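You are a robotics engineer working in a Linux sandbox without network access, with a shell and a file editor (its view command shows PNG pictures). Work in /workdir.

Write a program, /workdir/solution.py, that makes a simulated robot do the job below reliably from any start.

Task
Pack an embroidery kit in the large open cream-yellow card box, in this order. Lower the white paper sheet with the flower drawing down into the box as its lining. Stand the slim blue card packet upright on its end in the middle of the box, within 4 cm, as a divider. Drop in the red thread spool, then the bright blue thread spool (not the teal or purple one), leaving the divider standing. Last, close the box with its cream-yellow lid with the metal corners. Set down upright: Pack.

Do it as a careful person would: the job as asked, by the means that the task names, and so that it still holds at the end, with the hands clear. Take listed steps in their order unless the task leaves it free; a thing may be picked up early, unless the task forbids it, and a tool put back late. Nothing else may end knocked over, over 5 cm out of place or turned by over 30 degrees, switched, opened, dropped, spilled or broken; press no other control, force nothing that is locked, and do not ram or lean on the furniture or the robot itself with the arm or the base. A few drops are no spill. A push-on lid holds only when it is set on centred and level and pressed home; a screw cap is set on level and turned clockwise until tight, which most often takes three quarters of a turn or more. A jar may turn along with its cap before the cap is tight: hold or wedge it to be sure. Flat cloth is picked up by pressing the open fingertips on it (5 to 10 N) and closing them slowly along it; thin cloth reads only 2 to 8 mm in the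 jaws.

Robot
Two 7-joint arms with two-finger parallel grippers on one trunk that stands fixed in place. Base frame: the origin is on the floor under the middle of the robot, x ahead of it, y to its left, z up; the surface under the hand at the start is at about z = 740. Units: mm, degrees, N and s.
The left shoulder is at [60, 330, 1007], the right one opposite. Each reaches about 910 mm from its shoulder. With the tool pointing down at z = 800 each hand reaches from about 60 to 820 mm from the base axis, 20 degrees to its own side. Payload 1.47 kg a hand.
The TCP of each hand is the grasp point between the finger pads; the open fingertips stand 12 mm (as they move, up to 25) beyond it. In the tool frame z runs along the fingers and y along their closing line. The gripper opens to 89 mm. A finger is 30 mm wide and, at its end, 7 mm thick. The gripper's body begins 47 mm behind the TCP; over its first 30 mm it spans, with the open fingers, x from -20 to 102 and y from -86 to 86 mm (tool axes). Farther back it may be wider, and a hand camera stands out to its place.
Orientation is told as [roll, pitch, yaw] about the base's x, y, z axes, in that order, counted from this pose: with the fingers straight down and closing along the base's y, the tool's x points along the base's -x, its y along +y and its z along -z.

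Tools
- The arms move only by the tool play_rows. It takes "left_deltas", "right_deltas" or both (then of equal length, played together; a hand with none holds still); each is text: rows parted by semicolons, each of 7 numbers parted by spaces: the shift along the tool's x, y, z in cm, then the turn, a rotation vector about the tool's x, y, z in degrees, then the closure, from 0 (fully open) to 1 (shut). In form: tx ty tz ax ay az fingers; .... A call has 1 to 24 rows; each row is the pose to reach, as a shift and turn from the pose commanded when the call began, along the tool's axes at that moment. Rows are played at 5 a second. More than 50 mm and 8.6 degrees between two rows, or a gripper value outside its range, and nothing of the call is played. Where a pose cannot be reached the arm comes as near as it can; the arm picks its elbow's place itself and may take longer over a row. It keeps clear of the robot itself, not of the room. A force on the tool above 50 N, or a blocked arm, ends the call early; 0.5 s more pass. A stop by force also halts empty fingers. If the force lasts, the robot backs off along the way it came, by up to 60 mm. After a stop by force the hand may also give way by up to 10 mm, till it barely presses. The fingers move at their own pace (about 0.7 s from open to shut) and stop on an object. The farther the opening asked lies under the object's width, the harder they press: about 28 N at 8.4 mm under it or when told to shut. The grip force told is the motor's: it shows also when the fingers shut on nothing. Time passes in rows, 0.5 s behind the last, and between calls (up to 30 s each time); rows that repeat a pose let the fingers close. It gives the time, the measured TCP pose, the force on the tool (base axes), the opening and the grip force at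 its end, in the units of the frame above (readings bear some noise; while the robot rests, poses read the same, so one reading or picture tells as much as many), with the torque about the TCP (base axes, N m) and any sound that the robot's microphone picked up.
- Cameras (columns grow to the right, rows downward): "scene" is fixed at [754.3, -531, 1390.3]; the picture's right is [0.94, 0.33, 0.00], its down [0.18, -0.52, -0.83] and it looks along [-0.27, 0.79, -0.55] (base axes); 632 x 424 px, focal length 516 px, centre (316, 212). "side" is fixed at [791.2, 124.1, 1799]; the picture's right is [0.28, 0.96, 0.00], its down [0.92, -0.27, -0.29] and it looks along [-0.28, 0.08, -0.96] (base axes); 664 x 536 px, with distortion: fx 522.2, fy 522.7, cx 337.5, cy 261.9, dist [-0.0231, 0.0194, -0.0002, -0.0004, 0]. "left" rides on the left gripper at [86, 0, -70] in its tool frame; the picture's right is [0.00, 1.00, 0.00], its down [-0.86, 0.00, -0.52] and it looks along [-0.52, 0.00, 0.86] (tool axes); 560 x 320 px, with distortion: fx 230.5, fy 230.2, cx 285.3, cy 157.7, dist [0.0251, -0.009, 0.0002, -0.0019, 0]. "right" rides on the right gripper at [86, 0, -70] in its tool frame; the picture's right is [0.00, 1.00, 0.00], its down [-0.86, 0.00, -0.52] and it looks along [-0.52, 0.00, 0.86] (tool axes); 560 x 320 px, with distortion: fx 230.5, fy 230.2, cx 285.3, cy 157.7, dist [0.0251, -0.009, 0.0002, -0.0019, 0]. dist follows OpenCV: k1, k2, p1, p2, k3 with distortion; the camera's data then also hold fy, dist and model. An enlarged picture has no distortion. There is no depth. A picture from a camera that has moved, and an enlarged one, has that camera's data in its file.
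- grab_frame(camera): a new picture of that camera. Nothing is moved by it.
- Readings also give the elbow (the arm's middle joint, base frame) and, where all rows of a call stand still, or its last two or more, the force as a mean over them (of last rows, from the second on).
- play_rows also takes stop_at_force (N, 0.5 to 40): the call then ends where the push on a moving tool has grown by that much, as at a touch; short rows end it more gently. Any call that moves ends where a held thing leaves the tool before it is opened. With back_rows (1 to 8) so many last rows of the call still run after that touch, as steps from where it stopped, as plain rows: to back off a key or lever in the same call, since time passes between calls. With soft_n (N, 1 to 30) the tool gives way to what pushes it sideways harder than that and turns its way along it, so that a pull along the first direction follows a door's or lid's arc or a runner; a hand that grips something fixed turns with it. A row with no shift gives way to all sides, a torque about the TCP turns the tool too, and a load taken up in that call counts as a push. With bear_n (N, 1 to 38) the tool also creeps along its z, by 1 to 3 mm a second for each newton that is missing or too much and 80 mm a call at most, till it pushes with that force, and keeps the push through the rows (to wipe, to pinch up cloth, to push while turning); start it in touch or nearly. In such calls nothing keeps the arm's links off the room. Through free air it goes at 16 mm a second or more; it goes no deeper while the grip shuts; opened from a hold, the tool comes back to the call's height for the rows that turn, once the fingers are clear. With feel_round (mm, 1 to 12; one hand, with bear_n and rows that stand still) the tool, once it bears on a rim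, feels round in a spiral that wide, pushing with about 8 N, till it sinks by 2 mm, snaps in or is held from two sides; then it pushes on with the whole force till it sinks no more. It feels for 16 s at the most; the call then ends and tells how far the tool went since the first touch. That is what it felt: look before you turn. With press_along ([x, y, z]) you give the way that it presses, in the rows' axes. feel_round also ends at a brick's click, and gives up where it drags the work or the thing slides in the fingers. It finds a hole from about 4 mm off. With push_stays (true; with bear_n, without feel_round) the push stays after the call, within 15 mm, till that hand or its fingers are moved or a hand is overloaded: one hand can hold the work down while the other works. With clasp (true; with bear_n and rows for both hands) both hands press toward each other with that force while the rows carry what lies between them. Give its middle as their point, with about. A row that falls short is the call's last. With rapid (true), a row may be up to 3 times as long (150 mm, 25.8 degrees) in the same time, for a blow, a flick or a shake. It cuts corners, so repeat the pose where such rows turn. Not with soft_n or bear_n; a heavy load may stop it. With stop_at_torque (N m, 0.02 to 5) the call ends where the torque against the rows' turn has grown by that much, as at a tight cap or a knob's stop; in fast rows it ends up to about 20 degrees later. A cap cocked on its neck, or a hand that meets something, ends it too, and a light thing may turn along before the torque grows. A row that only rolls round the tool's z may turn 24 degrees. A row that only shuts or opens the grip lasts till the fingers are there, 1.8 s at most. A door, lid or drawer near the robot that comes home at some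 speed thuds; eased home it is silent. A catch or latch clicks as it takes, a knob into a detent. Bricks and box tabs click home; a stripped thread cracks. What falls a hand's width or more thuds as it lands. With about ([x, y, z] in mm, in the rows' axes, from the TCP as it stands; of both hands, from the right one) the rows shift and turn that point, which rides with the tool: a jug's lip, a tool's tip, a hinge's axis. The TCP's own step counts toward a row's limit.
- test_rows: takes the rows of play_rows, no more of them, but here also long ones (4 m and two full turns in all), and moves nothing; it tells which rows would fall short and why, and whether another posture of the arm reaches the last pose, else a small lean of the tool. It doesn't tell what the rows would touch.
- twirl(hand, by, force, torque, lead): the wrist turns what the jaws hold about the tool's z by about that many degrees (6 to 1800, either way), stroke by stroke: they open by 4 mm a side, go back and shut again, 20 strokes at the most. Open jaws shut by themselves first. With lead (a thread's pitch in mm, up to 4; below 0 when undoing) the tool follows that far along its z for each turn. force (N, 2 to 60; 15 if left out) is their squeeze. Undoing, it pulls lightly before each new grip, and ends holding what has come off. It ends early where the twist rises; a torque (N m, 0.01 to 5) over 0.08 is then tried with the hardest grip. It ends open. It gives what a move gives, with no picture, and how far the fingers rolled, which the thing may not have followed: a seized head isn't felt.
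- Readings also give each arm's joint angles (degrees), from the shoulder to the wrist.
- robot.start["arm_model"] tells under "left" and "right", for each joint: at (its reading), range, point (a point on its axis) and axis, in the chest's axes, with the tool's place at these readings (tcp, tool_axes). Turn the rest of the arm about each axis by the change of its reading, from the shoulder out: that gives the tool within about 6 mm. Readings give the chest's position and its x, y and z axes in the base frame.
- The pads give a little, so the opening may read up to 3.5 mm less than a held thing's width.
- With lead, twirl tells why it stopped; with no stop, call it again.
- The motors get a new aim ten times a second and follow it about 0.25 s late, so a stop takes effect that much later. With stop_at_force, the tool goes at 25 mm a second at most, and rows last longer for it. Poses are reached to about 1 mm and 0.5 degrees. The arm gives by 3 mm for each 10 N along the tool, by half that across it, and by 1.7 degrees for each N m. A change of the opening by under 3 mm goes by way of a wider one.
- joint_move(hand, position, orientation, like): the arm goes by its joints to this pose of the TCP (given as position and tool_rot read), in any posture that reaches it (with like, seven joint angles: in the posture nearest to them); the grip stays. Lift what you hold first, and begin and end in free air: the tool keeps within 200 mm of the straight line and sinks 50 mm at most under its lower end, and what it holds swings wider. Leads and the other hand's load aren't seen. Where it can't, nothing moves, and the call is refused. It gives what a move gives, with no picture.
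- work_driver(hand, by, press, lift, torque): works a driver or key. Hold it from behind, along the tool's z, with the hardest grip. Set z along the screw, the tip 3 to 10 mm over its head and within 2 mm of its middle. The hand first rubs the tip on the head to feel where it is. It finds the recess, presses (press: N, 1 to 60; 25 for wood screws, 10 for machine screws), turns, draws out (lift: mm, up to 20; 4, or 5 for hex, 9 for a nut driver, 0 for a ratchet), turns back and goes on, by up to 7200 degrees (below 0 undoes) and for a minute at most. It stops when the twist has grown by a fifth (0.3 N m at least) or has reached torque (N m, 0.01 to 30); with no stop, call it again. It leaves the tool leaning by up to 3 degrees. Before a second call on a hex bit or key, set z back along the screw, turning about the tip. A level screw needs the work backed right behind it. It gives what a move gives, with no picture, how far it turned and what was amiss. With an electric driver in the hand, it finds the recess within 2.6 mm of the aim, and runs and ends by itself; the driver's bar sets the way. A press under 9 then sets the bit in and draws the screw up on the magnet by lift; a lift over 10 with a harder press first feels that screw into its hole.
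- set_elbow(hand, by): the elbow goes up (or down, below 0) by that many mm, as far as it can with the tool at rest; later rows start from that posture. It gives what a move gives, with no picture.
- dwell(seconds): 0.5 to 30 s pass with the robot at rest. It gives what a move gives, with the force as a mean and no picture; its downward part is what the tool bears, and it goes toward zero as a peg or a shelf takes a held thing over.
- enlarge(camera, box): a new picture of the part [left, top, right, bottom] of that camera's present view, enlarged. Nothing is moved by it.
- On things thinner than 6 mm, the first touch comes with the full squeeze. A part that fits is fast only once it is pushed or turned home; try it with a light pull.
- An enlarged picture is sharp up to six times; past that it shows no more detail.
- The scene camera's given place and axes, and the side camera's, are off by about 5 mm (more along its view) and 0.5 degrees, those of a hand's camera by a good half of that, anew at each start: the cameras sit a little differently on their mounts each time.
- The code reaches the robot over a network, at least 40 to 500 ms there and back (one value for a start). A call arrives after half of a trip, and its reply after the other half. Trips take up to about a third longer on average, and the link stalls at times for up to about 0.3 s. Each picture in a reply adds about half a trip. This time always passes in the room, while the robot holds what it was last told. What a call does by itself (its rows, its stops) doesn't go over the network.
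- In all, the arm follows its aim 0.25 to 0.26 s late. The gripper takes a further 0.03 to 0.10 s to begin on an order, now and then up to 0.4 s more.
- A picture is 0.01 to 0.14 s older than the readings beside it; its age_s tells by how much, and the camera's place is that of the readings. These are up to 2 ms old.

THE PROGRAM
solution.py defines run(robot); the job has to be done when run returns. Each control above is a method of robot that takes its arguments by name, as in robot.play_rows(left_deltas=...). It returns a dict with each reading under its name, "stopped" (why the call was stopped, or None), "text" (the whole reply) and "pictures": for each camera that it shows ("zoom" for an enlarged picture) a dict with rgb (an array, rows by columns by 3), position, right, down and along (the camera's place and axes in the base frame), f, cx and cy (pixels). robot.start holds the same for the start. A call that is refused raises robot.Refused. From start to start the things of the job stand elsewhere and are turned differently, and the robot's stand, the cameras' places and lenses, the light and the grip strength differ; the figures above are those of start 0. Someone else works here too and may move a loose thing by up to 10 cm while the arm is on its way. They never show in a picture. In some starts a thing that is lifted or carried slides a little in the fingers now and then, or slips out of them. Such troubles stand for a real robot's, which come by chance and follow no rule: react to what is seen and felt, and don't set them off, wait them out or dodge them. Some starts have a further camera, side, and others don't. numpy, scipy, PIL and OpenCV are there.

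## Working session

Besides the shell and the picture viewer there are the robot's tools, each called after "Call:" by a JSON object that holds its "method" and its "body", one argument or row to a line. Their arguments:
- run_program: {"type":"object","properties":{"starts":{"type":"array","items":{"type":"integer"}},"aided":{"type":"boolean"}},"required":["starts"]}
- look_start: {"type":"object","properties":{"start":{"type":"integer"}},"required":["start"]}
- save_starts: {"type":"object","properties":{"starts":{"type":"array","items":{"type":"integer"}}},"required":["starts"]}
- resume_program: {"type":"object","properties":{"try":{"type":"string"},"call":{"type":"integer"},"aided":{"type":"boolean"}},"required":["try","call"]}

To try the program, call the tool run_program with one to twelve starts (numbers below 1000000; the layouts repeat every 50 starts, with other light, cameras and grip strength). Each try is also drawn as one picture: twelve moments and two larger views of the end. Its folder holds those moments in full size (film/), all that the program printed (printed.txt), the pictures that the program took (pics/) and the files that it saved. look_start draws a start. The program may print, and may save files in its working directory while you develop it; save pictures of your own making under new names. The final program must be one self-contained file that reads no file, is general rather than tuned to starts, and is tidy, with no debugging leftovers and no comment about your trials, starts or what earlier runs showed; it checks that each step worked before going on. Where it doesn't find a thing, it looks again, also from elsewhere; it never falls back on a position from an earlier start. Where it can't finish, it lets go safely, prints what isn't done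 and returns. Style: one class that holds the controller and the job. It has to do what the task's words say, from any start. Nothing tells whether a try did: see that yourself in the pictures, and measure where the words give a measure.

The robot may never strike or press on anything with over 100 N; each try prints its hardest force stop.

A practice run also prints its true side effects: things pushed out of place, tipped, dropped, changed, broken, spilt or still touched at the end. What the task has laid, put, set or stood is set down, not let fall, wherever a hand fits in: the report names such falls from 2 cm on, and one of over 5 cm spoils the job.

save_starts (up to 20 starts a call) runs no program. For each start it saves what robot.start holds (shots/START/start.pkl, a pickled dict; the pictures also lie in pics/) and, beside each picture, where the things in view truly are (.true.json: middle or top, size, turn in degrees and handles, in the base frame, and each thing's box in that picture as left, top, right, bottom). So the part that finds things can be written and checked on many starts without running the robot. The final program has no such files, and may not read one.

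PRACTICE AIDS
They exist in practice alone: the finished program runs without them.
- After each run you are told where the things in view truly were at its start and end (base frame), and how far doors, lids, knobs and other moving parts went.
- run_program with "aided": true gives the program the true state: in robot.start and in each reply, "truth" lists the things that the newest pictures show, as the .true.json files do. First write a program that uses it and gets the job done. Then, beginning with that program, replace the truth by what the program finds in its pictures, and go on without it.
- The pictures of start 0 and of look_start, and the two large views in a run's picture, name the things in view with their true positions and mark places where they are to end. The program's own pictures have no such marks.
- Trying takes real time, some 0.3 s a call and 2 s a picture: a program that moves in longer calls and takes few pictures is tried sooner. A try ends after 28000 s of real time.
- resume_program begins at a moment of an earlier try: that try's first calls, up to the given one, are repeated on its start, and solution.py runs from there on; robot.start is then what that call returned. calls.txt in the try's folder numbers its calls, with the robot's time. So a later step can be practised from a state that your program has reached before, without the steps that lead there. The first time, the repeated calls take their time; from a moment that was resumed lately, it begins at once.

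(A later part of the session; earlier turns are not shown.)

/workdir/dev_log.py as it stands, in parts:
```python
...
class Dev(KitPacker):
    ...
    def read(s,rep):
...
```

```bash
cd /workdir; cat src/40_lid.py src/50_run.py dev_log.py; cat sm.py; ls runs | tail -15
```

```text
    # ------------------------------------------------------------------ the lid
    # The pose of the clasped lid is the middle of its skirt's lower edge, and its rotation.

    def clasp_poses(self, plan, gap):
        """Both hands' poses in the lid's frame, the left one on the side with the plan's azimuth."""
        poses = {}
        for hand, outward in zip(self.HANDS, (plan.side, plan.side + 180)):
            R = turned(yawed(plan.side) @ vec(-plan.lean, 0, 0)) @ self.tool(outward + 180, plan.pitch)
            touch = (yawed(outward) @ vec(self.SIZE["lid"][plan.side // 90 % 2] / 2 + gap, 0, 16)
                     + yawed(plan.side) @ vec(0, plan.offset, 0))
            poses[hand] = (touch - R @ vec(15, 0, self.fingertip(self.CLASP_GAP)), R)
        return poses

    @staticmethod
    def riding(poses, p, R):
        return {hand: (p + R @ q, R @ Q) for hand, (q, Q) in poses.items()}

    def lid_base(self):
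        lid = self.things["lid"]
        return lid.p - lid.R[:, 2] * self.SIZE["lid"][2] / 2, lid.R

    def plan_clasp(self):
        lid, box = self.things["lid"], self.things["box"]
        start, end = self.lid_base()[0], self.box_point(0, 0, self.RIM + 30)
        points, prisms = self.hand_points(self.CLASP_GAP), self.prisms(("lid",))
        nearest = wrapped(box.yaw - lid.yaw, 180)
        options = []
        turns = [turn for turn in (nearest - 180, nearest, nearest + 180) if abs(turn) < 125]
        for side, (offset, lean), pitch, turn in product(
                (0, 90, 180, 270), ((-25, 0), (0, 0), (25, 0), (30, 5), (40, 9), (55, 10)), (15, 22, 30), turns):
            plan = Record(side=side, offset=offset, lean=lean, pitch=pitch, turn=turn)
            poses = self.clasp_poses(plan, 0)
            way = [(start, lid.R)] + [(vec(*(start + (end - start) * k)[:2], end[2]), yawed(lid.yaw + turn * k))
                                      for k in np.linspace(0, 1, 4)]
            strain = sum(max(self.strain(hand, *self.riding(poses, *pose)[hand]) for pose in way) for hand in self.HANDS)
            room = min(self.clearance(p + points @ R.T, prisms)
                       for p, R in self.riding(self.clasp_poses(plan, 8), start, lid.R).values())
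            plan.cost = strain + (offset / 35) ** 2 + (lean / 10) ** 2 + ((pitch - 22) / 8) ** 2 + excess(-room, -8, 2)
            options.append(plan)
        return min(options, key=lambda option: option.cost)

    def hands_beside_lid(self, plan, gap, height, **options):
        p, R = self.lid_base()
        goals = self.riding(self.clasp_poses(plan, gap), p + UP * height, R)
        return self.move({hand: (q, self.within_reach(hand, q, Q)) for hand, (q, Q) in goals.items()},
                         gap=self.CLASP_GAP, **options)

    def across(self):
        return unit(self.pose("left")[0] - self.pose("right")[0])

    def squeeze(self):
        return (self.force("left") - self.force("right")) @ self.across() / 2

    def hand_marks(self):
        return np.vstack([p + 60 * np.vstack([R.T, -R.T]) for p, R in map(self.pose, self.HANDS)])

    def clasped_lid(self):
        """The lid's pose, from where the hands that clasp it are now."""
        marks = self.hand_marks()
        middle, held = marks.mean(axis=0), self.clasp.marks.mean(axis=0)
        R = Rotation.align_vectors(marks - middle, self.clasp.marks - held)[0].as_matrix()
        return middle - R @ held, R

    def take_lid(self, view, wary):
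        """Measures the box and the lid with both cameras and clasps the lid by its skirt; tells whether that worked.

        When wary, it goes on only if a second look shows both where they were.
        """
        views = {"lid": [view], "box": [self.find("box")]}
        self.park("left")
        self.tolerance = 4.0
        later = {"box": [self.look_at(self.box_point(0, 0, self.RIM), 330, "right")]}
        self.park("right")
        plan = self.plan_clasp()
        self.hands_beside_lid(plan, 25, 150)
        later["lid"] = [self.look(hand) for hand in self.HANDS]
        for name in self.LARGE:
            views[name] += [view for view in later[name] if self.confirms(name, view)]
        if wary and min(map(len, views.values())) == 1:
            return False
        self.things["box"], self.things["lid"] = self.calibrate(
            self.sightings + [(name, self.things[name], views[name]) for name in self.LARGE])[-2:]
        self.hands_beside_lid(plan, 14, 45)
        if self.hands_beside_lid(plan, 9, 0, step=5, stop_at_force=8):
            return False
        self.hands_beside_lid(plan, 4, 0, step=5)
        self.play({hand: [(*self.pose(hand), self.CLASP_GAP)] * 8 for hand in self.HANDS}, bear_n=self.SQUEEZE, clasp=True)
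        p, R = self.lid_base()
        p += self.across() * ((self.pose("left")[0] + self.pose("right")[0]) / 2 - p).dot(self.across())
        self.clasp = Record(marks=(self.hand_marks() - p) @ R, yaw=self.things["lid"].yaw + plan.turn, home=(p, R))
        return self.squeeze() > self.SQUEEZE / 2

    def clasp_rows(self, hand, pivot, shift, swing, parts):
        """A hand's rows for carrying the lid, giving way to the twist on its wrist so that both fingertips bear."""
        p, R = self.pose(hand)
        relief = yawed(1.3 * self.state[hand + "_moment"][2])
        return [(p + relief @ (pivot - p) + shift * k, turned(swing * k) @ relief @ R, self.CLASP_GAP) for k in parts]

    def carry(self, p, R, step=10.0, rows=6, turn=1.5, **options):
        """Takes the clasped lid straight to a pose, so many rows at a time; tells whether it got there freely."""
        for _ in range(40):
            p0, R0 = self.clasped_lid()
            swing = Rotation.from_matrix(R @ R0.T).as_rotvec(degrees=True)
            count = int(np.ceil(max(np.linalg.norm(p - p0) / step, np.linalg.norm(swing) / turn, 1)))
            parts = np.linspace(0, 1, count + 1)[1:rows + 1]
            stopped = self.play({hand: self.clasp_rows(hand, p0, p - p0, swing, parts) for hand in self.HANDS},
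                                p0, bear_n=self.SQUEEZE, clasp=True, **options)
            if stopped or self.squeeze() < self.SQUEEZE / 3 or (self.force("left") + self.force("right"))[2] > 5:
                return False
            if count <= rows:
                return np.linalg.norm(self.clasped_lid()[0] - p) < 8
        return False

    def nest(self, side, play):
        """Hooks one corner of the lid over the box, draws the box into it and lowers the lid; tells whether it is home."""
        level = yawed(self.clasp.yaw + wrapped(self.things["box"].yaw - self.clasp.yaw, 180))
        rim, half = self.box_point(0, 0, self.RIM), self.SIZE["lid"] / 2
        x, y = (level[:, axis] * np.sign(level[:, axis] @ vec(-1, side, 0)) for axis in (0, 1))
        tilted = turned(np.degrees(np.cross(UP, 9 * (x / half[0] + y / half[1])))) @ level
        hooked, drawn = rim + (x + y) * play, rim - (x + y) * (play - 2)
        if (self.carry(hooked + UP * 24, tilted, step=5, turn=1) and self.carry(hooked + UP * 4, tilted, step=2.5, rows=2)
                and self.carry(drawn + UP * 4, tilted, step=2.5) and self.carry(drawn - UP * 13, level, step=2, rows=2, turn=0.6)
                and self.carry(drawn - UP * 23, level, step=2.5, rows=2)):
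            self.carry(drawn - UP * 36, level, step=1.5, rows=10, stop_at_force=8)
        return self.clasped_lid()[0][2] < self.RIM - 25

    def release_lid(self):
        """Parts the hands and takes them up and away."""
        if self.clasp:
            goals = {hand: (self.pose(hand)[0] + self.across() * side * 14, self.pose(hand)[1])
                     for hand, side in zip(self.HANDS, (1, -1))}
            for _ in range(3):
                if not self.move(goals, step=4):
                    break
        self.clasp = None
        for hand in self.HANDS:
            self.rise(hand=hand, step=25)
        self.park("right")

    def lift_lid(self):
        p, R = self.clasped_lid()
        return self.carry(vec(p[0], p[1], max(p[2], self.RIM + 30)), R, step=6)

    def return_lid(self):
        p, R = self.clasp.home
        if self.lift_lid() and self.carry(vec(p[0], p[1], self.RIM + 30), R) and self.carry(p + UP * 12, R, step=3, rows=3):
            self.carry(p - UP * 6, R, step=1.5, rows=12, stop_at_force=6)

    def put_lid_on(self, view, wary):
        """Tries to seat the lid; if it will not go on, puts it back."""
        self.seated = False
        if self.take_lid(view, wary):
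            for side, play in ((-1, 9), (1, 15)):
                if self.lift_lid() and self.carry(self.box_point(0, 0, self.RIM + 30), yawed(self.clasp.yaw)):
                    self.seated = self.nest(side, play)
                if self.seated or self.squeeze() < self.SQUEEZE / 3:
                    break
            else:
                self.return_lid()
        if self.seated:
            self.things["lid"] = Record(**{**vars(self.things["box"]), "p": self.box_point(0, 0, self.RIM - 13)})
        self.release_lid()

    def close_box(self):
        for attempt in range(5):
            view = self.find("lid")
            offset = self.things["lid"].p - self.box_point(0, 0, self.RIM - 13)
            if np.linalg.norm(offset[:2]) < 30 and (self.seated or abs(offset[2]) < 4):
                self.done.add("lid")
                return
            self.put_lid_on(view, wary=attempt == 0)
        raise RuntimeError("the lid does not go on")

    # ------------------------------------------------------------------ the job

    def in_place(self, name):
        thing = self.things[name]
        if name == "packet":
            return self.upright() and np.linalg.norm((thing.p - self.things["box"].p)[:2]) < 30
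        return self.over_box(thing.p)

    def inspect(self):
        """Looks into the box and notes which of the things handled so far are packed as they should be."""
        inside = self.find("box")
        for name in self.attempts:
            if name == "sheet" and ("packet" in self.done or self.lined(inside)):
                self.done.add(name)
                continue
            self.done.discard(name)
            expected = self.things[name].p
            view = inside if self.recognise(name, [inside]) else self.find(name)
            if name == "packet" and not (self.in_place(name) and np.linalg.norm(self.things[name].p - expected) < 20):
                self.study_packet(view)
            if self.in_place(name):
                self.done.add(name)

    def pending(self):
        return [name for name in self.CONTENTS + ("lid",) if name not in self.done]

    def pack(self):
        """Does the steps that are still to do, in their order, and looks at the outcome of each."""
        if self.spare_place is None:
            self.survey()
        elif self.pending() != ["lid"]:
            self.inspect()
        while self.pending() != ["lid"]:
            name = self.pending()[0]
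            self.attempts[name] = self.attempts.get(name, 0) + 1
            if self.attempts[name] > 14:
                raise RuntimeError("the %s does not get into the box as it should" % name)
            if name == "sheet":
                self.lay_sheet()
            elif name == "packet":
                self.stand_packet()
            else:
                self.drop_spool(name)
            self.inspect()
        self.close_box()

    def clear_hands(self):
        """Sets down whatever is held, and takes the hands up."""
        if self.clasp and not self.seated:
            self.return_lid()
        elif self.carrying:
            self.travel(vec(*self.spare_place[:2], self.headroom()), self.tool(0), step=25)
            self.descend(self.spare_place + UP * 20, self.tool(0))
            self.let_go(50)
        self.release_lid()

    def work(self):
        """Packs the box; after a setback, clears the hands and takes the job up again in another way."""
        for _ in range(4):
            try:
                self.pack()
                break
            except (RuntimeError, self.robot.Refused) as trouble:
                print("Setback: %s." % trouble)
                self.shunned += [self.chosen] if self.chosen else []
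                with suppress(RuntimeError, self.robot.Refused):
                    self.clear_hands()
        with suppress(RuntimeError, self.robot.Refused):
            self.park("left")
        print("Not done: %s." % ", ".join(self.pending()) if self.pending() else "The kit is packed and the box is closed.")


def run(robot):
    KitPacker(robot).work()

import sys, pickle, time, traceback
NAMES={'cream storage box':'box','cream storage box lid':'lid','pattern sheet':'sheet','bead pack':'packet'}
class Dev(KitPacker):
    def __init__(s,robot):
        super().__init__(robot); s.log=open('log.txt','w'); s.n=0; s.truth={}; s.raw={}; s.calls=0; s.cur=None; s.tag=''
        s.read(robot.start)
    def note(s,*a):
        with np.printoptions(precision=1,suppress=True,linewidth=200):
            print('%6.1f #%d'%(s.state['t'],s.calls),*[round(float(v),2) if isinstance(v,(float,np.floating)) else v for v in a],file=s.log,flush=True)
    def read(s,rep):
        tr=rep.get('truth')
        if not tr: return
        sp=[]
        for t in (tr['things'] if isinstance(tr,dict) else tr):
            if 'top' in t: continue
            if t['name']=='thread spool':
                if t['centre'][0]<860 and abs(t['size'][2]-56)<1.5 and abs(t['size'][0]-30)<1.5: sp.append(t)
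            elif t['name'] in NAMES: s.put(NAMES[t['name']],t)
        if len(sp)==2:
            for n,t in zip(s.SPOOLS,sp): s.put(n,t)
        elif len(sp)==1 and 'red spool' in s.truth:
            n=min(s.SPOOLS,key=lambda n:np.linalg.norm(s.truth[n].p-sp[0]['centre']))
            if s.cur in s.SPOOLS and np.linalg.norm(s.truth[n].p-sp[0]['centre'])>8: n=s.cur
            s.put(n,sp[0])
    def put(s,n,t):
        p=np.array(t['centre'],float)
        if n=='sheet':
            c=np.array(t['corners']); e=c[0]-c[3]+c[1]-c[2]; yaw=azimuth(e); p=np.r_[c.mean(0)[:2],c[:,2].min()]; tilt=t['top_z']-p[2]
        elif n in s.SPOOLS: yaw=24; tilt=t['tilt']
        else: yaw=t['yaw']; tilt=t['tilt']
        old=s.truth.get(n)
        if old is None or np.linalg.norm(old.p-p)>2.5 or abs(wrapped(old.yaw-yaw))>2.5 or abs(old.tilt-tilt)>(2.5 if n!='lid' else 0.5): s.note('   TRUE',n,p,yaw,'tilt',tilt)
        s.truth[n]=Record(p=p,yaw=yaw,R=yawed(yaw),tilt=tilt); s.raw[n]=t
    def call(s,control,**a):
        rep=super().call(control,**a); s.calls+=1; s.read(rep)
        if control=='set_elbow': s.note('ELBOW',np.round(rep['left_joint angles']).astype(int),rep['left_elbow'])
        if rep.get('stopped'): s.note('  stop',rep['stopped'][:70],s.pose('left')[0],s.force('left'),'open',s.state['left_opening'])
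        for line in rep.get('text','').split('\n'):
            if any(w in line.lower() for w in ('sound','heard','short','thud')): s.note('  text',line[:160])
        return rep
    def choose(s,o,pr,what):
        t=time.process_time(); b=super().choose(o,pr,what)
        if what!='set the packet down' or s.carrying:
            l,h=s.lean_and_heading(b.R); s.note(' plan',what,b.p,'head',round(h),'lean',round(np.linalg.norm(l)),'gap',b.gap,'cost',b.cost,'room',b.room,'cpu',time.process_time()-t)
        return b
    def view(s,cam,pic):
        s.n+=1; v=super().view(cam,pic); v.n=s.n
        pickle.dump(dict(pic=pic,cam=cam,truth={k:vars(x) for k,x in s.truth.items()},things={k:vars(x) for k,x in s.things.items()},mount=s.mount,white=s.white,carrying=s.carrying,state={k:x for k,x in s.state.items() if k not in('pictures','arm_model','truth','text')}),open('v%02d_x_%s.pkl'%(s.n,cam),'wb'))
        return v
    def err(s,n,t):
        T=s.truth.get(n); return np.r_[t.p-T.p,wrapped(t.yaw-T.yaw,90 if n=='sheet' else 180)] if T else ''
    def recognise(s,n,views):
        t0=time.process_time(); ok=super().recognise(n,views); t=s.things.get(n)
        if ok: s.note('see',n,[v.n for v in views],t.p,round(t.yaw),'m',getattr(t,'match',0),'s',getattr(t,'shown',0),'err',s.err(n,t),'cpu',time.process_time()-t0)
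        else: s.note('MISS',n,[v.n for v in views])
        return ok
    def calibrate(s,S):
        r=super().calibrate(S); s.note('calib',*[s.err(x[0],t) for x,t in zip(S,r)][-2:],*s.mount.values()); return r
    def study_packet(s,v):
        super().study_packet(v); n='packet'; t=s.things[n]; s.note('see',n,'[cross]',t.p,round(t.yaw),'m',t.match,'s',t.shown,'err',s.err(n,t),'top',s.packet_top)
    def redness(s,v):
        r=super().redness(v); s.note('  redness',v.n,r); return r
    def drag(s,n):
        s.note('drag',n); super().drag(n)
    def lined(s,v):
        r=super().lined(v); s.note('lined',r); return r
    def pinch(s,g):
        r=super().pinch(g); s.note('pinch',g.gap,r,s.state['left_opening']); return r
    def plan_clasp(s):
        r=super().plan_clasp(); s.note(r); return r
    def play(s,rows,pivot=None,**o):
        r=super().play(rows,pivot,**o)
        if pivot is not None: s.note('carry',s.clasped_lid()[0],'sq',s.squeeze(),s.force('left')+s.force('right'),'d',np.linalg.norm(s.pose('left')[0]-s.pose('right')[0]),*[np.round(100*np.array(s.state[h+'_moment'])).astype(int) for h in s.HANDS],s.state['left_opening'],s.state['right_opening'])
        return r
    def nest(s,*a):
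        r=super().nest(*a); s.note('nest',a,r); return r
    def drop_spool(s,n):
        s.cur=n; super().drop_spool(n)
    def inspect(s):
        super().inspect(); s.note('DONE',sorted(s.done),np.round(s.state['left_joint angles']).astype(int))
    def clear_hands(s):
        s.note('SETBACK',' < '.join(f.name for f in traceback.extract_tb(sys.exc_info()[2])[::-1]),sys.exc_info()[1]); super().clear_hands()
def run(robot):
    d=Dev(robot)
    try: d.work()
    except Exception as e:
        d.note(traceback.format_exc()); print('CRASH',repr(e))
    print('end t',d.state['t'],'calls',d.calls)
"""summary of logs: only the notable lines"""
import sys,glob,re,numpy as np
for r in sorted(glob.glob('runs/%s_*'%sys.argv[1]),key=lambda s:int(s.split('start')[-1])):
    L=open(r+'/log.txt').read().split('\n'); out=[]
    for l in L:
        m=re.search(r'see (\w+ ?\w*) \[.*err \[([^\]]*)\]',l)
        if m:
            e=np.array(m.group(2).split(),float)
            if np.abs(e[:3]).max()>5.5 or (abs(e[3])>9 and 'spool' not in l): out.append(re.sub(r' cpu.*','',l))
        elif any(w in l for w in ('MISS','Error','False','thud','short')) or ('stop' in l and 'changed by as muc' not in l): out.append(l[:170])
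    done=[l for l in L if 'DONE' in l]
    print('==',r[5:],'inspects',len(done),'last',L[-2][:14])
    for l in out[:int(sys.argv[2]) if len(sys.argv)>2 else 14]: print('   ',re.sub(r' +',' ',l))
050_start71
051_start11
051_start24
052_start72
052_start73
052_start74
052_start75
052_start76
052_start77
052_start78
052_start79
052_start80
052_start81
052_start83
052_start84
```

```bash
cd /workdir; grep -H "ELBOW\|SETBACK" runs/052_*/log.txt | cut -c1-220; cat src/*.py dev_log.py > solution.py; python -c "import ast;ast.parse(open('solution.py').read())"
```

```text
runs/052_start75/log.txt:  36.7 #13 ELBOW [-10 -36  -8 153  -8  42   6] [-71.5, 315.9, 1275.1]
runs/052_start76/log.txt:  28.6 #11 ELBOW [  0  37 -12  53  40  89 -88] [276.0, 343.9, 1214.0]
runs/052_start76/log.txt: 114.5 #42 ELBOW [ -14  -10  -21  123    7   68 -103] [56.9, 345.0, 1307.3]
runs/052_start77/log.txt:  43.0 #13 ELBOW [  5 -22 -28 140 -16  39  12] [-1.3, 361.7, 1296.6]
runs/052_start84/log.txt:  24.4 #11 ELBOW [ -4  19   5  75  19  81 -79] [205.9, 336.0, 1268.2]
runs/052_start84/log.txt: 128.0 #57 ELBOW [-10 -20  -2 141   0  38  -1] [8.2, 320.4, 1298.8]
runs/052_start84/log.txt: 269.6 #125 ELBOW [ -7  36  33  70 -19  80  29] [267.3, 323.1, 1217.4]
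runs/052_start84/log.txt: 291.8 #138 ELBOW [-35 -31  13 123   9  72  -9] [-21.3, 259.4, 1284.4]
```

Call:
{"method": "run_program", "body": {
  "starts": [85,86,87,88,89,112,113,114,115,116,117,118],
  "aided": true
}}

```text
start 85: the program ran to its end; ended at 303 s after 145 calls; force stops 0; side effects: none; picture: runs/053_start85/film.png
truly, at the start (base frame, mm): pattern sheet middle [380.0, 250.0, 740.0]; cream storage box middle [611.0, 161.0, 802.0], turned 4.0 degrees; bead pack middle [432.0, 576.0, 795.0], turned 69.0 degrees; cream storage box top [611.0, 161.0, 744.0], turned 4.0 degrees; thread spool middle [350.0, 400.0, 755.0], turned -105.0 degrees; thread spool middle [350.0, 480.0, 755.0], turned -105.0 degrees; cream storage box lid middle [330.0, -50.0, 835.0], turned 0.0 degrees; archive box lid middle [330.0, -50.0, 806.0], turned 0.0 degrees; archive box middle [330.0, -50.0, 778.0], turned 0.0 degrees; lint roller middle [510.0, 660.0, 766.0], turned -85.0 degrees
truly, at the end (base frame, mm): pattern sheet middle [628.0, 168.0, 752.0]; cream storage box middle [619.0, 167.0, 802.0], turned 3.0 degrees; bead pack middle [625.0, 151.0, 799.0], turned 2.0 degrees; cream storage box top [619.0, 167.0, 744.0], turned 3.0 degrees; thread spool middle [623.0, 88.0, 759.0], turned 3.0 degrees; thread spool middle [593.0, 254.0, 759.0], turned -8.0 degrees; cream storage box lid middle [619.0, 168.0, 851.0], turned 3.0 degrees; lint roller middle [510.0, 660.0, 766.0], turned -85.0 degrees; sponge middle [600.0, 610.0, 756.0]
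truly, parts that move: teal iron dial turns from 0 (shut) to 270 (open) degrees: 0 at the start, 0 to 0 on the way, 0 at the end
The kit is packed and the box is closed.
end t 303.3 calls 145

start 86: the program ran to its end; ended at 372 s after 148 calls; force stops 0; side effects: none; picture: runs/053_start86/film.png
truly, at the start (base frame, mm): pattern sheet middle [480.0, 250.0, 740.0]; cream storage box middle [722.0, 145.0, 802.0], turned 179.0 degrees; bead pack middle [542.0, 538.0, 795.0], turned -124.0 degrees; cream storage box top [722.0, 145.0, 744.0], turned 179.0 degrees; thread spool middle [450.0, 400.0, 755.0], turned -105.0 degrees; thread spool middle [450.0, 480.0, 755.0], turned -105.0 degrees; cream storage box lid middle [430.0, -50.0, 835.0], turned 0.0 degrees; archive box lid middle [430.0, -50.0, 806.0], turned 0.0 degrees; archive box middle [430.0, -50.0, 778.0], turned 0.0 degrees
truly, at the end (base frame, mm): pattern sheet middle [727.0, 154.0, 755.0]; cream storage box middle [731.0, 151.0, 802.0], turned 179.0 degrees; bead pack middle [730.0, 136.0, 799.0], turned 179.0 degrees; cream storage box top [731.0, 151.0, 744.0], turned 179.0 degrees; thread spool middle [719.0, 242.0, 759.0], turned -24.0 degrees; thread spool middle [731.0, 46.0, 759.0], turned -166.0 degrees; cream storage box lid middle [732.0, 152.0, 851.0], turned -1.0 degrees; lint roller middle [610.0, 660.0, 766.0], turned -85.0 degrees
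truly, parts that move: teal iron dial turns from 0 (shut) to 270 (open) degrees: 0 at the start, 0 to 0 on the way, 0 at the end
The kit is packed and the box is closed.
end t 371.6 calls 148

start 87: the program ran to its end; ended at 327 s after 148 calls; force stops 0; side effects: none; picture: runs/053_start87/film.png
truly, at the start (base frame, mm): pattern sheet middle [380.0, 300.0, 740.0]; cream storage box middle [655.0, 189.0, 802.0], turned 166.0 degrees; bead pack middle [533.0, 474.0, 795.0], turned 121.0 degrees; cream storage box top [655.0, 189.0, 744.0], turned 166.0 degrees; thread spool middle [350.0, 450.0, 755.0], turned -105.0 degrees; thread spool middle [350.0, 530.0, 755.0], turned -105.0 degrees; cream storage box lid middle [330.0, 0.0, 835.0], turned 0.0 degrees; archive box lid middle [330.0, 0.0, 806.0], turned 0.0 degrees; archive box middle [330.0, 0.0, 778.0], turned 0.0 degrees
truly, at the end (base frame, mm): pattern sheet middle [650.0, 196.0, 747.0]; cream storage box middle [664.0, 193.0, 802.0], turned 166.0 degrees; bead pack middle [662.0, 176.0, 799.0], turned -14.0 degrees; cream storage box top [664.0, 193.0, 744.0], turned 166.0 degrees; thread spool middle [645.0, 113.0, 759.0], turned -14.0 degrees; thread spool middle [691.0, 279.0, 759.0], turned 166.0 degrees; cream storage box lid middle [664.0, 193.0, 851.0], turned -14.0 degrees; lint roller middle [510.0, 710.0, 766.0], turned -85.0 degrees; copy key middle [670.0, -710.0, 880.0], slid to -0.0 (shut 0.0, open 2.0)
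truly, parts that move: copy key slides from 0 (shut) to 2 (open) mm: -0 at the start, -0 to -0 on the way, -0 at the end; teal iron dial turns from 0 (shut) to 270 (open) degrees: 0 at the start, 0 to 0 on the way, 0 at the end
The kit is packed and the box is closed.
end t 326.6 calls 148

start 88: the program ran to its end; ended at 337 s after 152 calls; force stops 0; side effects: none; picture: runs/053_start88/film.png
truly, at the start (base frame, mm): pattern sheet middle [480.0, 250.0, 740.0]; cream storage box middle [740.0, 170.0, 802.0], turned 0.0 degrees; bead pack middle [584.0, 254.0, 795.0], turned 164.0 degrees; cream storage box top [740.0, 170.0, 744.0], turned 0.0 degrees; thread spool middle [450.0, 400.0, 755.0], turned -105.0 degrees; thread spool middle [450.0, 480.0, 755.0], turned -105.0 degrees; cream storage box lid middle [430.0, -50.0, 835.0], turned 0.0 degrees; archive box lid middle [430.0, -50.0, 806.0], turned 0.0 degrees; archive box middle [430.0, -50.0, 778.0], turned 0.0 degrees
truly, at the end (base frame, mm): pattern sheet middle [756.0, 182.0, 757.0]; cream storage box middle [750.0, 177.0, 802.0], turned 0.0 degrees; bead pack middle [748.0, 161.0, 799.0], turned 180.0 degrees; cream storage box top [750.0, 177.0, 744.0], turned 0.0 degrees; thread spool middle [753.0, 263.0, 759.0], turned -30.0 degrees; thread spool middle [716.0, 76.0, 759.0], turned 0.0 degrees; cream storage box lid middle [750.0, 178.0, 851.0], turned 0.0 degrees; lint roller middle [610.0, 660.0, 766.0], turned -85.0 degrees
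truly, parts that move: teal iron dial turns from 0 (shut) to 270 (open) degrees: 0 at the start, 0 to 0 on the way, 0 at the end
The kit is packed and the box is closed.
end t 337.1 calls 152

start 89: the program ran to its end; ended at 353 s after 142 calls; force stops 0; side effects: none; picture: runs/053_start89/film.png
truly, at the start (base frame, mm): pattern sheet middle [430.0, 250.0, 740.0]; cream storage box middle [679.0, 150.0, 802.0], turned 162.0 degrees; bead pack middle [652.0, 388.0, 795.0], turned 68.0 degrees; cream storage box top [679.0, 150.0, 744.0], turned 162.0 degrees; thread spool middle [400.0, 400.0, 755.0], turned -105.0 degrees; thread spool middle [400.0, 480.0, 755.0], turned -105.0 degrees; cream storage box lid middle [380.0, -50.0, 835.0], turned 0.0 degrees; archive box lid middle [380.0, -50.0, 806.0], turned 0.0 degrees; archive box middle [380.0, -50.0, 778.0], turned 0.0 degrees
truly, at the end (base frame, mm): pattern sheet middle [672.0, 158.0, 747.0]; cream storage box middle [689.0, 153.0, 802.0], turned 162.0 degrees; bead pack middle [686.0, 138.0, 799.0], turned -17.0 degrees; cream storage box top [689.0, 153.0, 744.0], turned 162.0 degrees; thread spool middle [665.0, 77.0, 759.0], turned -18.0 degrees; thread spool middle [715.0, 239.0, 759.0], turned -16.0 degrees; cream storage box lid middle [689.0, 154.0, 851.0], turned -18.0 degrees; lint roller middle [560.0, 660.0, 766.0], turned -85.0 degrees
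truly, parts that move: teal iron dial turns from 0 (shut) to 270 (open) degrees: 0 at the start, 0 to 0 on the way, 0 at the end
The kit is packed and the box is closed.
end t 353.1 calls 142

start 112: the program ran to its end; ended at 323 s after 142 calls; force stops 0; side effects: none; picture: runs/053_start112/film.png
truly, at the start (base frame, mm): pattern sheet middle [430.0, 250.0, 740.0]; cream storage box middle [690.0, 170.0, 802.0], turned 0.0 degrees; bead pack middle [565.0, 494.0, 795.0], turned -44.0 degrees; cream storage box top [690.0, 170.0, 744.0], turned 0.0 degrees; thread spool middle [400.0, 400.0, 755.0], turned -105.0 degrees; thread spool middle [400.0, 480.0, 755.0], turned -105.0 degrees; cream storage box lid middle [380.0, -50.0, 835.0], turned 0.0 degrees; archive box lid middle [380.0, -50.0, 806.0], turned 0.0 degrees; lint roller middle [560.0, 660.0, 766.0], turned -85.0 degrees; archive box middle [380.0, -50.0, 778.0], turned 0.0 degrees
truly, at the end (base frame, mm): pattern sheet middle [688.0, 179.0, 748.0]; cream storage box middle [699.0, 178.0, 802.0], turned 0.0 degrees; bead pack middle [698.0, 164.0, 799.0], turned -1.0 degrees; cream storage box top [699.0, 178.0, 744.0], turned 0.0 degrees; thread spool middle [698.0, 99.0, 759.0], turned 0.0 degrees; thread spool middle [698.0, 267.0, 759.0], turned 0.0 degrees; cream storage box lid middle [699.0, 178.0, 851.0], turned 0.0 degrees; lint roller middle [560.0, 660.0, 766.0], turned -85.0 degrees
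truly, parts that move: teal iron dial turns from 0 (shut) to 270 (open) degrees: 0 at the start, 0 to 0 on the way, 0 at the end
The kit is packed and the box is closed.
end t 323.2 calls 142

start 113: the program ran to its end; ended at 323 s after 143 calls; force stops 0; side effects: none; picture: runs/053_start113/film.png
truly, at the start (base frame, mm): pattern sheet middle [430.0, 300.0, 740.0]; cream storage box middle [690.0, 174.0, 802.0], turned 3.0 degrees; bead pack middle [630.0, 545.0, 795.0], turned 127.0 degrees; cream storage box top [690.0, 174.0, 744.0], turned 3.0 degrees; thread spool middle [400.0, 450.0, 755.0], turned -105.0 degrees; thread spool middle [400.0, 530.0, 755.0], turned -105.0 degrees; cream storage box lid middle [380.0, 0.0, 835.0], turned 0.0 degrees; archive box lid middle [380.0, 0.0, 806.0], turned 0.0 degrees; archive box middle [380.0, 0.0, 778.0], turned 0.0 degrees; lint roller middle [560.0, 710.0, 766.0], turned -85.0 degrees
truly, at the end (base frame, mm): pattern sheet middle [682.0, 179.0, 747.0]; cream storage box middle [697.0, 182.0, 802.0], turned 3.0 degrees; bead pack middle [700.0, 167.0, 799.0], turned 3.0 degrees; cream storage box top [697.0, 182.0, 744.0], turned 3.0 degrees; thread spool middle [702.0, 103.0, 759.0], turned 4.0 degrees; thread spool middle [693.0, 271.0, 759.0], turned 5.0 degrees; cream storage box lid middle [698.0, 182.0, 851.0], turned 3.0 degrees; lint roller middle [560.0, 710.0, 766.0], turned -85.0 degrees
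truly, parts that move: teal iron dial turns from 0 (shut) to 270 (open) degrees: 0 at the start, 0 to 0 on the way, 0 at the end
The kit is packed and the box is closed.
end t 323.1 calls 143

start 114: the program ran to its end; ended at 314 s after 151 calls; force stops 0; side effects: none; picture: runs/053_start114/film.png
truly, at the start (base frame, mm): pattern sheet middle [430.0, 250.0, 740.0]; cream storage box middle [725.0, 139.0, 802.0], turned 2.0 degrees; bead pack middle [542.0, 355.0, 795.0], turned -104.0 degrees; cream storage box top [725.0, 139.0, 744.0], turned 2.0 degrees; thread spool middle [400.0, 400.0, 755.0], turned -105.0 degrees; thread spool middle [400.0, 480.0, 755.0], turned -105.0 degrees; cream storage box lid middle [380.0, -50.0, 835.0], turned 0.0 degrees; archive box lid middle [380.0, -50.0, 806.0], turned 0.0 degrees; archive box middle [380.0, -50.0, 778.0], turned 0.0 degrees
truly, at the end (base frame, mm): pattern sheet middle [747.0, 139.0, 756.0]; cream storage box middle [735.0, 146.0, 802.0], turned 2.0 degrees; bead pack middle [734.0, 129.0, 800.0], turned 172.0 degrees; cream storage box top [735.0, 146.0, 744.0], turned 2.0 degrees; thread spool middle [729.0, 235.0, 759.0], turned -28.0 degrees; thread spool middle [709.0, 42.0, 759.0], turned 4.0 degrees; cream storage box lid middle [735.0, 146.0, 851.0], turned 2.0 degrees; lint roller middle [560.0, 660.0, 766.0], turned -85.0 degrees
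truly, parts that move: teal iron dial turns from 0 (shut) to 270 (open) degrees: 0 at the start, 0 to 0 on the way, 0 at the end
The kit is packed and the box is closed.
end t 314.2 calls 151

start 115: the program ran to its end; ended at 397 s after 148 calls; force stops 0; side effects: none; picture: runs/053_start115/film.png
truly, at the start (base frame, mm): pattern sheet middle [380.0, 300.0, 740.0]; cream storage box middle [667.0, 220.0, 802.0], turned -176.0 degrees; bead pack middle [360.0, 642.0, 795.0], turned 152.0 degrees; cream storage box top [667.0, 220.0, 744.0], turned -176.0 degrees; thread spool middle [350.0, 450.0, 755.0], turned -105.0 degrees; thread spool middle [350.0, 530.0, 755.0], turned -105.0 degrees; cream storage box lid middle [330.0, 0.0, 835.0], turned 0.0 degrees; archive box lid middle [330.0, 0.0, 806.0], turned 0.0 degrees; archive box middle [330.0, 0.0, 778.0], turned 0.0 degrees
truly, at the end (base frame, mm): pattern sheet middle [659.0, 227.0, 747.0]; cream storage box middle [674.0, 228.0, 802.0], turned -176.0 degrees; bead pack middle [675.0, 214.0, 799.0], turned -177.0 degrees; cream storage box top [674.0, 228.0, 744.0], turned -176.0 degrees; thread spool middle [679.0, 151.0, 759.0], turned 3.0 degrees; thread spool middle [671.0, 317.0, 759.0], turned -177.0 degrees; cream storage box lid middle [675.0, 228.0, 851.0], turned 4.0 degrees; lint roller middle [510.0, 710.0, 766.0], turned -85.0 degrees
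truly, parts that move: teal iron dial turns from 0 (shut) to 270 (open) degrees: 0 at the start, 0 to 0 on the way, 0 at the end
The kit is packed and the box is closed.
end t 396.3 calls 148

start 116: the program ran to its end; ended at 588 s after 278 calls; force stops 0; side effects: none; picture: runs/053_start116/film.png
truly, at the start (base frame, mm): pattern sheet middle [430.0, 200.0, 740.0]; cream storage box middle [690.0, 120.0, 802.0], turned 0.0 degrees; bead pack middle [583.0, 391.0, 795.0], turned -175.0 degrees; cream storage box top [690.0, 120.0, 744.0], turned 0.0 degrees; thread spool middle [400.0, 350.0, 755.0], turned -105.0 degrees; thread spool middle [400.0, 430.0, 755.0], turned -105.0 degrees; cream storage box lid middle [380.0, -100.0, 835.0], turned 0.0 degrees; archive box lid middle [380.0, -100.0, 806.0], turned 0.0 degrees; archive box middle [380.0, -100.0, 778.0], turned 0.0 degrees
truly, at the end (base frame, mm): pattern sheet middle [685.0, 128.0, 747.0]; cream storage box middle [698.0, 128.0, 802.0], turned 0.0 degrees; bead pack middle [695.0, 117.0, 799.0], turned 175.0 degrees; cream storage box top [698.0, 128.0, 744.0], turned 0.0 degrees; thread spool middle [699.0, 34.0, 759.0], turned 0.0 degrees; thread spool middle [697.0, 216.0, 759.0], turned 3.0 degrees; cream storage box lid middle [698.0, 129.0, 851.0], turned 0.0 degrees; lint roller middle [560.0, 610.0, 766.0], turned -85.0 degrees; sponge middle [650.0, 560.0, 756.0]
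truly, parts that move: teal iron dial turns from 0 (shut) to 270 (open) degrees: 0 at the start, 0 to 0 on the way, 0 at the end; stapler arm turns from 0 (shut) to 9 (open) degrees: -0 at the start, -0 to -0 on the way, -0 at the end
The kit is packed and the box is closed.
end t 588.4 calls 278

start 117: the program ran to its end; ended at 317 s after 142 calls; force stops 0; side effects: none; picture: runs/053_start117/film.png
truly, at the start (base frame, mm): pattern sheet middle [430.0, 250.0, 740.0]; cream storage box middle [669.0, 181.0, 802.0], turned -1.0 degrees; bead pack middle [630.0, 438.0, 795.0], turned -158.0 degrees; cream storage box top [669.0, 181.0, 744.0], turned -1.0 degrees; thread spool middle [400.0, 400.0, 755.0], turned -105.0 degrees; thread spool middle [400.0, 480.0, 755.0], turned -105.0 degrees; cream storage box lid middle [380.0, -50.0, 835.0], turned 0.0 degrees; archive box lid middle [380.0, -50.0, 806.0], turned 0.0 degrees; archive box middle [380.0, -50.0, 778.0], turned 0.0 degrees
truly, at the end (base frame, mm): pattern sheet middle [662.0, 186.0, 748.0]; cream storage box middle [677.0, 188.0, 802.0], turned -1.0 degrees; bead pack middle [677.0, 172.0, 799.0], turned 179.0 degrees; cream storage box top [677.0, 188.0, 744.0], turned -1.0 degrees; thread spool middle [676.0, 106.0, 759.0], turned -1.0 degrees; thread spool middle [680.0, 276.0, 759.0], turned 0.0 degrees; cream storage box lid middle [678.0, 188.0, 851.0], turned -1.0 degrees; lint roller middle [560.0, 660.0, 766.0], turned -85.0 degrees
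truly, parts that move: teal iron dial turns from 0 (shut) to 270 (open) degrees: 0 at the start, 0 to 0 on the way, 0 at the end
The kit is packed and the box is closed.
end t 316.7 calls 142

start 118: the program ran to its end; ended at 353 s after 152 calls; force stops 0; side effects: none; picture: runs/053_start118/film.png
truly, at the start (base frame, mm): pattern sheet middle [430.0, 300.0, 740.0]; cream storage box middle [697.0, 152.0, 802.0], turned -86.0 degrees; bead pack middle [313.0, 512.0, 795.0], turned -2.0 degrees; cream storage box top [697.0, 152.0, 744.0], turned -86.0 degrees; thread spool middle [400.0, 450.0, 755.0], turned -105.0 degrees; thread spool middle [400.0, 530.0, 755.0], turned -105.0 degrees; cream storage box lid middle [380.0, 0.0, 835.0], turned 0.0 degrees; archive box lid middle [380.0, 0.0, 806.0], turned 0.0 degrees; archive box middle [380.0, 0.0, 778.0], turned 0.0 degrees; lint roller middle [560.0, 710.0, 766.0], turned -85.0 degrees
truly, at the end (base frame, mm): pattern sheet middle [703.0, 144.0, 747.0]; cream storage box middle [702.0, 158.0, 802.0], turned -86.0 degrees; bead pack middle [716.0, 160.0, 799.0], turned 94.0 degrees; cream storage box top [702.0, 158.0, 744.0], turned -86.0 degrees; thread spool middle [609.0, 140.0, 759.0], turned -57.0 degrees; thread spool middle [809.0, 161.0, 759.0], turned 93.0 degrees; cream storage box lid middle [701.0, 158.0, 851.0], turned -86.0 degrees; lint roller middle [560.0, 710.0, 766.0], turned -85.0 degrees
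truly, parts that move: teal iron dial turns from 0 (shut) to 270 (open) degrees: 0 at the start, 0 to 0 on the way, 0 at the end
The kit is packed and the box is closed.
end t 353.0 calls 152
```

```bash
cd /workdir; python sm.py 053 14; grep -H "ELBOW\|SETBACK" runs/053_*/log.txt | cut -c1-200
```

```text
== 053_start85 inspects 4 last  300.8 #144 se
     25.7 #12 MISS packet [1, 2, 3]
     37.5 #15 MISS red spool [1, 2, 3]
     39.4 #17 MISS blue spool [1, 2, 3]
== 053_start86 inspects 4 last  367.2 #147 se
     82.7 #29 MISS box [7]
     244.1 #88 MISS box [17]
     272.2 #100 see blue spool [19] [719.7 47. 772. ] -35 m 0.8 s 1.0 err [ -2.3 7. 13. -58.9]
== 053_start87 inspects 4 last  324.1 #147 se
     37.2 #14 see red spool [1, 2, 3] [358.3 450.9 768. ] -5 m 0.7 s 0.84 err [ 8.3 0.9 13. -29.1]
     74.0 #27 MISS box [7]
== 053_start88 inspects 4 last  333.9 #151 se
     100.1 #39 MISS packet [9]
     219.1 #91 MISS box [17]
== 053_start89 inspects 4 last  349.7 #141 se
     80.7 #27 MISS box [7]
== 053_start112 inspects 4 last  320.4 #141 se
== 053_start113 inspects 4 last  320.2 #142 se
== 053_start114 inspects 4 last  310.6 #150 se
     69.1 #28 MISS box [7]
     208.7 #91 MISS box [17]
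== 053_start115 inspects 4 last  393.0 #147 se
     42.3 #14 MISS red spool [1, 2, 3]
     89.8 #31 MISS box [8]
== 053_start116 inspects 10 last  585.5 #277 se
     105.5 #43 stop stopped in row 7 (left hand): the held thing left the tool; the comman [583.7 391. 944.8] [-0.7 0.1 1.7] open 0.0
     138.3 #59 stop stopped in row 8 (left hand): the held thing left the tool; the comman [581.4 389.5 992.3] [ 0.1 0.9 -0.1] open 0.0
     138.3 #59 text heard: thud
     142.2 #62 see packet [13] [668.5 405.7 762. ] 8 m 0.83 s 1.0 err [-0.5 5.7 -5. 12.5]
     197.6 #85 see packet [16] [425.4 202.5 762. ] 303 m 0.68 s 0.68 err [-3.6 2.5 0. 76.9]
     202.6 #88 see packet [cross] [429.1 200.4 762. ] 121 m 0.63 s 1.0 err [ 0.1 0.4 0. 75. ] top [-0.5 0.9 0. ]
     211.3 #92 see packet [18] [430.1 201.1 762. ] 120 m 0.89 s 1.0 err [ 1.1 1.1 0. 74.3]
     224.1 #97 stop stopped in row 10 (left hand): the held thing left the tool; the comma [411.8 236.4 935.6] [0.1 0.3 0.8] open 0.0
     231.3 #101 MISS packet [19]
     269.6 #118 stop stopped in row 19 (left hand): the held thing left the tool; the comma [416.8 225.2 988.7] [-0.8 -0.1 -0.5] open 0.0
     269.6 #118 text heard: thud
     283.6 #124 MISS packet [23]
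     287.5 #127 MISS packet [24]
     292.6 #131 MISS packet [25]
== 053_start117 inspects 4 last  314.0 #141 se
== 053_start118 inspects 4 last  349.4 #151 se
     24.1 #11 MISS packet [1, 2, 3]
     76.7 #27 MISS box [7]
     229.1 #86 MISS box [17]
     337.3 #145 stop stopped in row 4 (right hand): the held thing left the tool; the comma [667. 297. 861.8] [ 0.4 1. -0.4] open 63.5
runs/053_start113/log.txt: 241.4 #96 ELBOW [-23  10  41  90  -8  62   4] [153.7, 333.6, 1286.2]
runs/053_start113/log.txt: 254.4 #103 ELBOW [-40 -31  17 124  12  72 -12] [-14.7, 246.1, 1282.8]
runs/053_start114/log.txt: 181.9 #79 ELBOW [-24 -20   0 133   0  68   0] [13.6, 310.0, 1299.9]
runs/053_start114/log.txt: 184.9 #82 ELBOW [-23 -10   0 144   0  46   0] [58.5, 328.8, 1305.1]
runs/053_start86/log.txt:  74.0 #25 ELBOW [ -1   9   4 141  -1  29   7] [158.9, 327.7, 1287.8]
```

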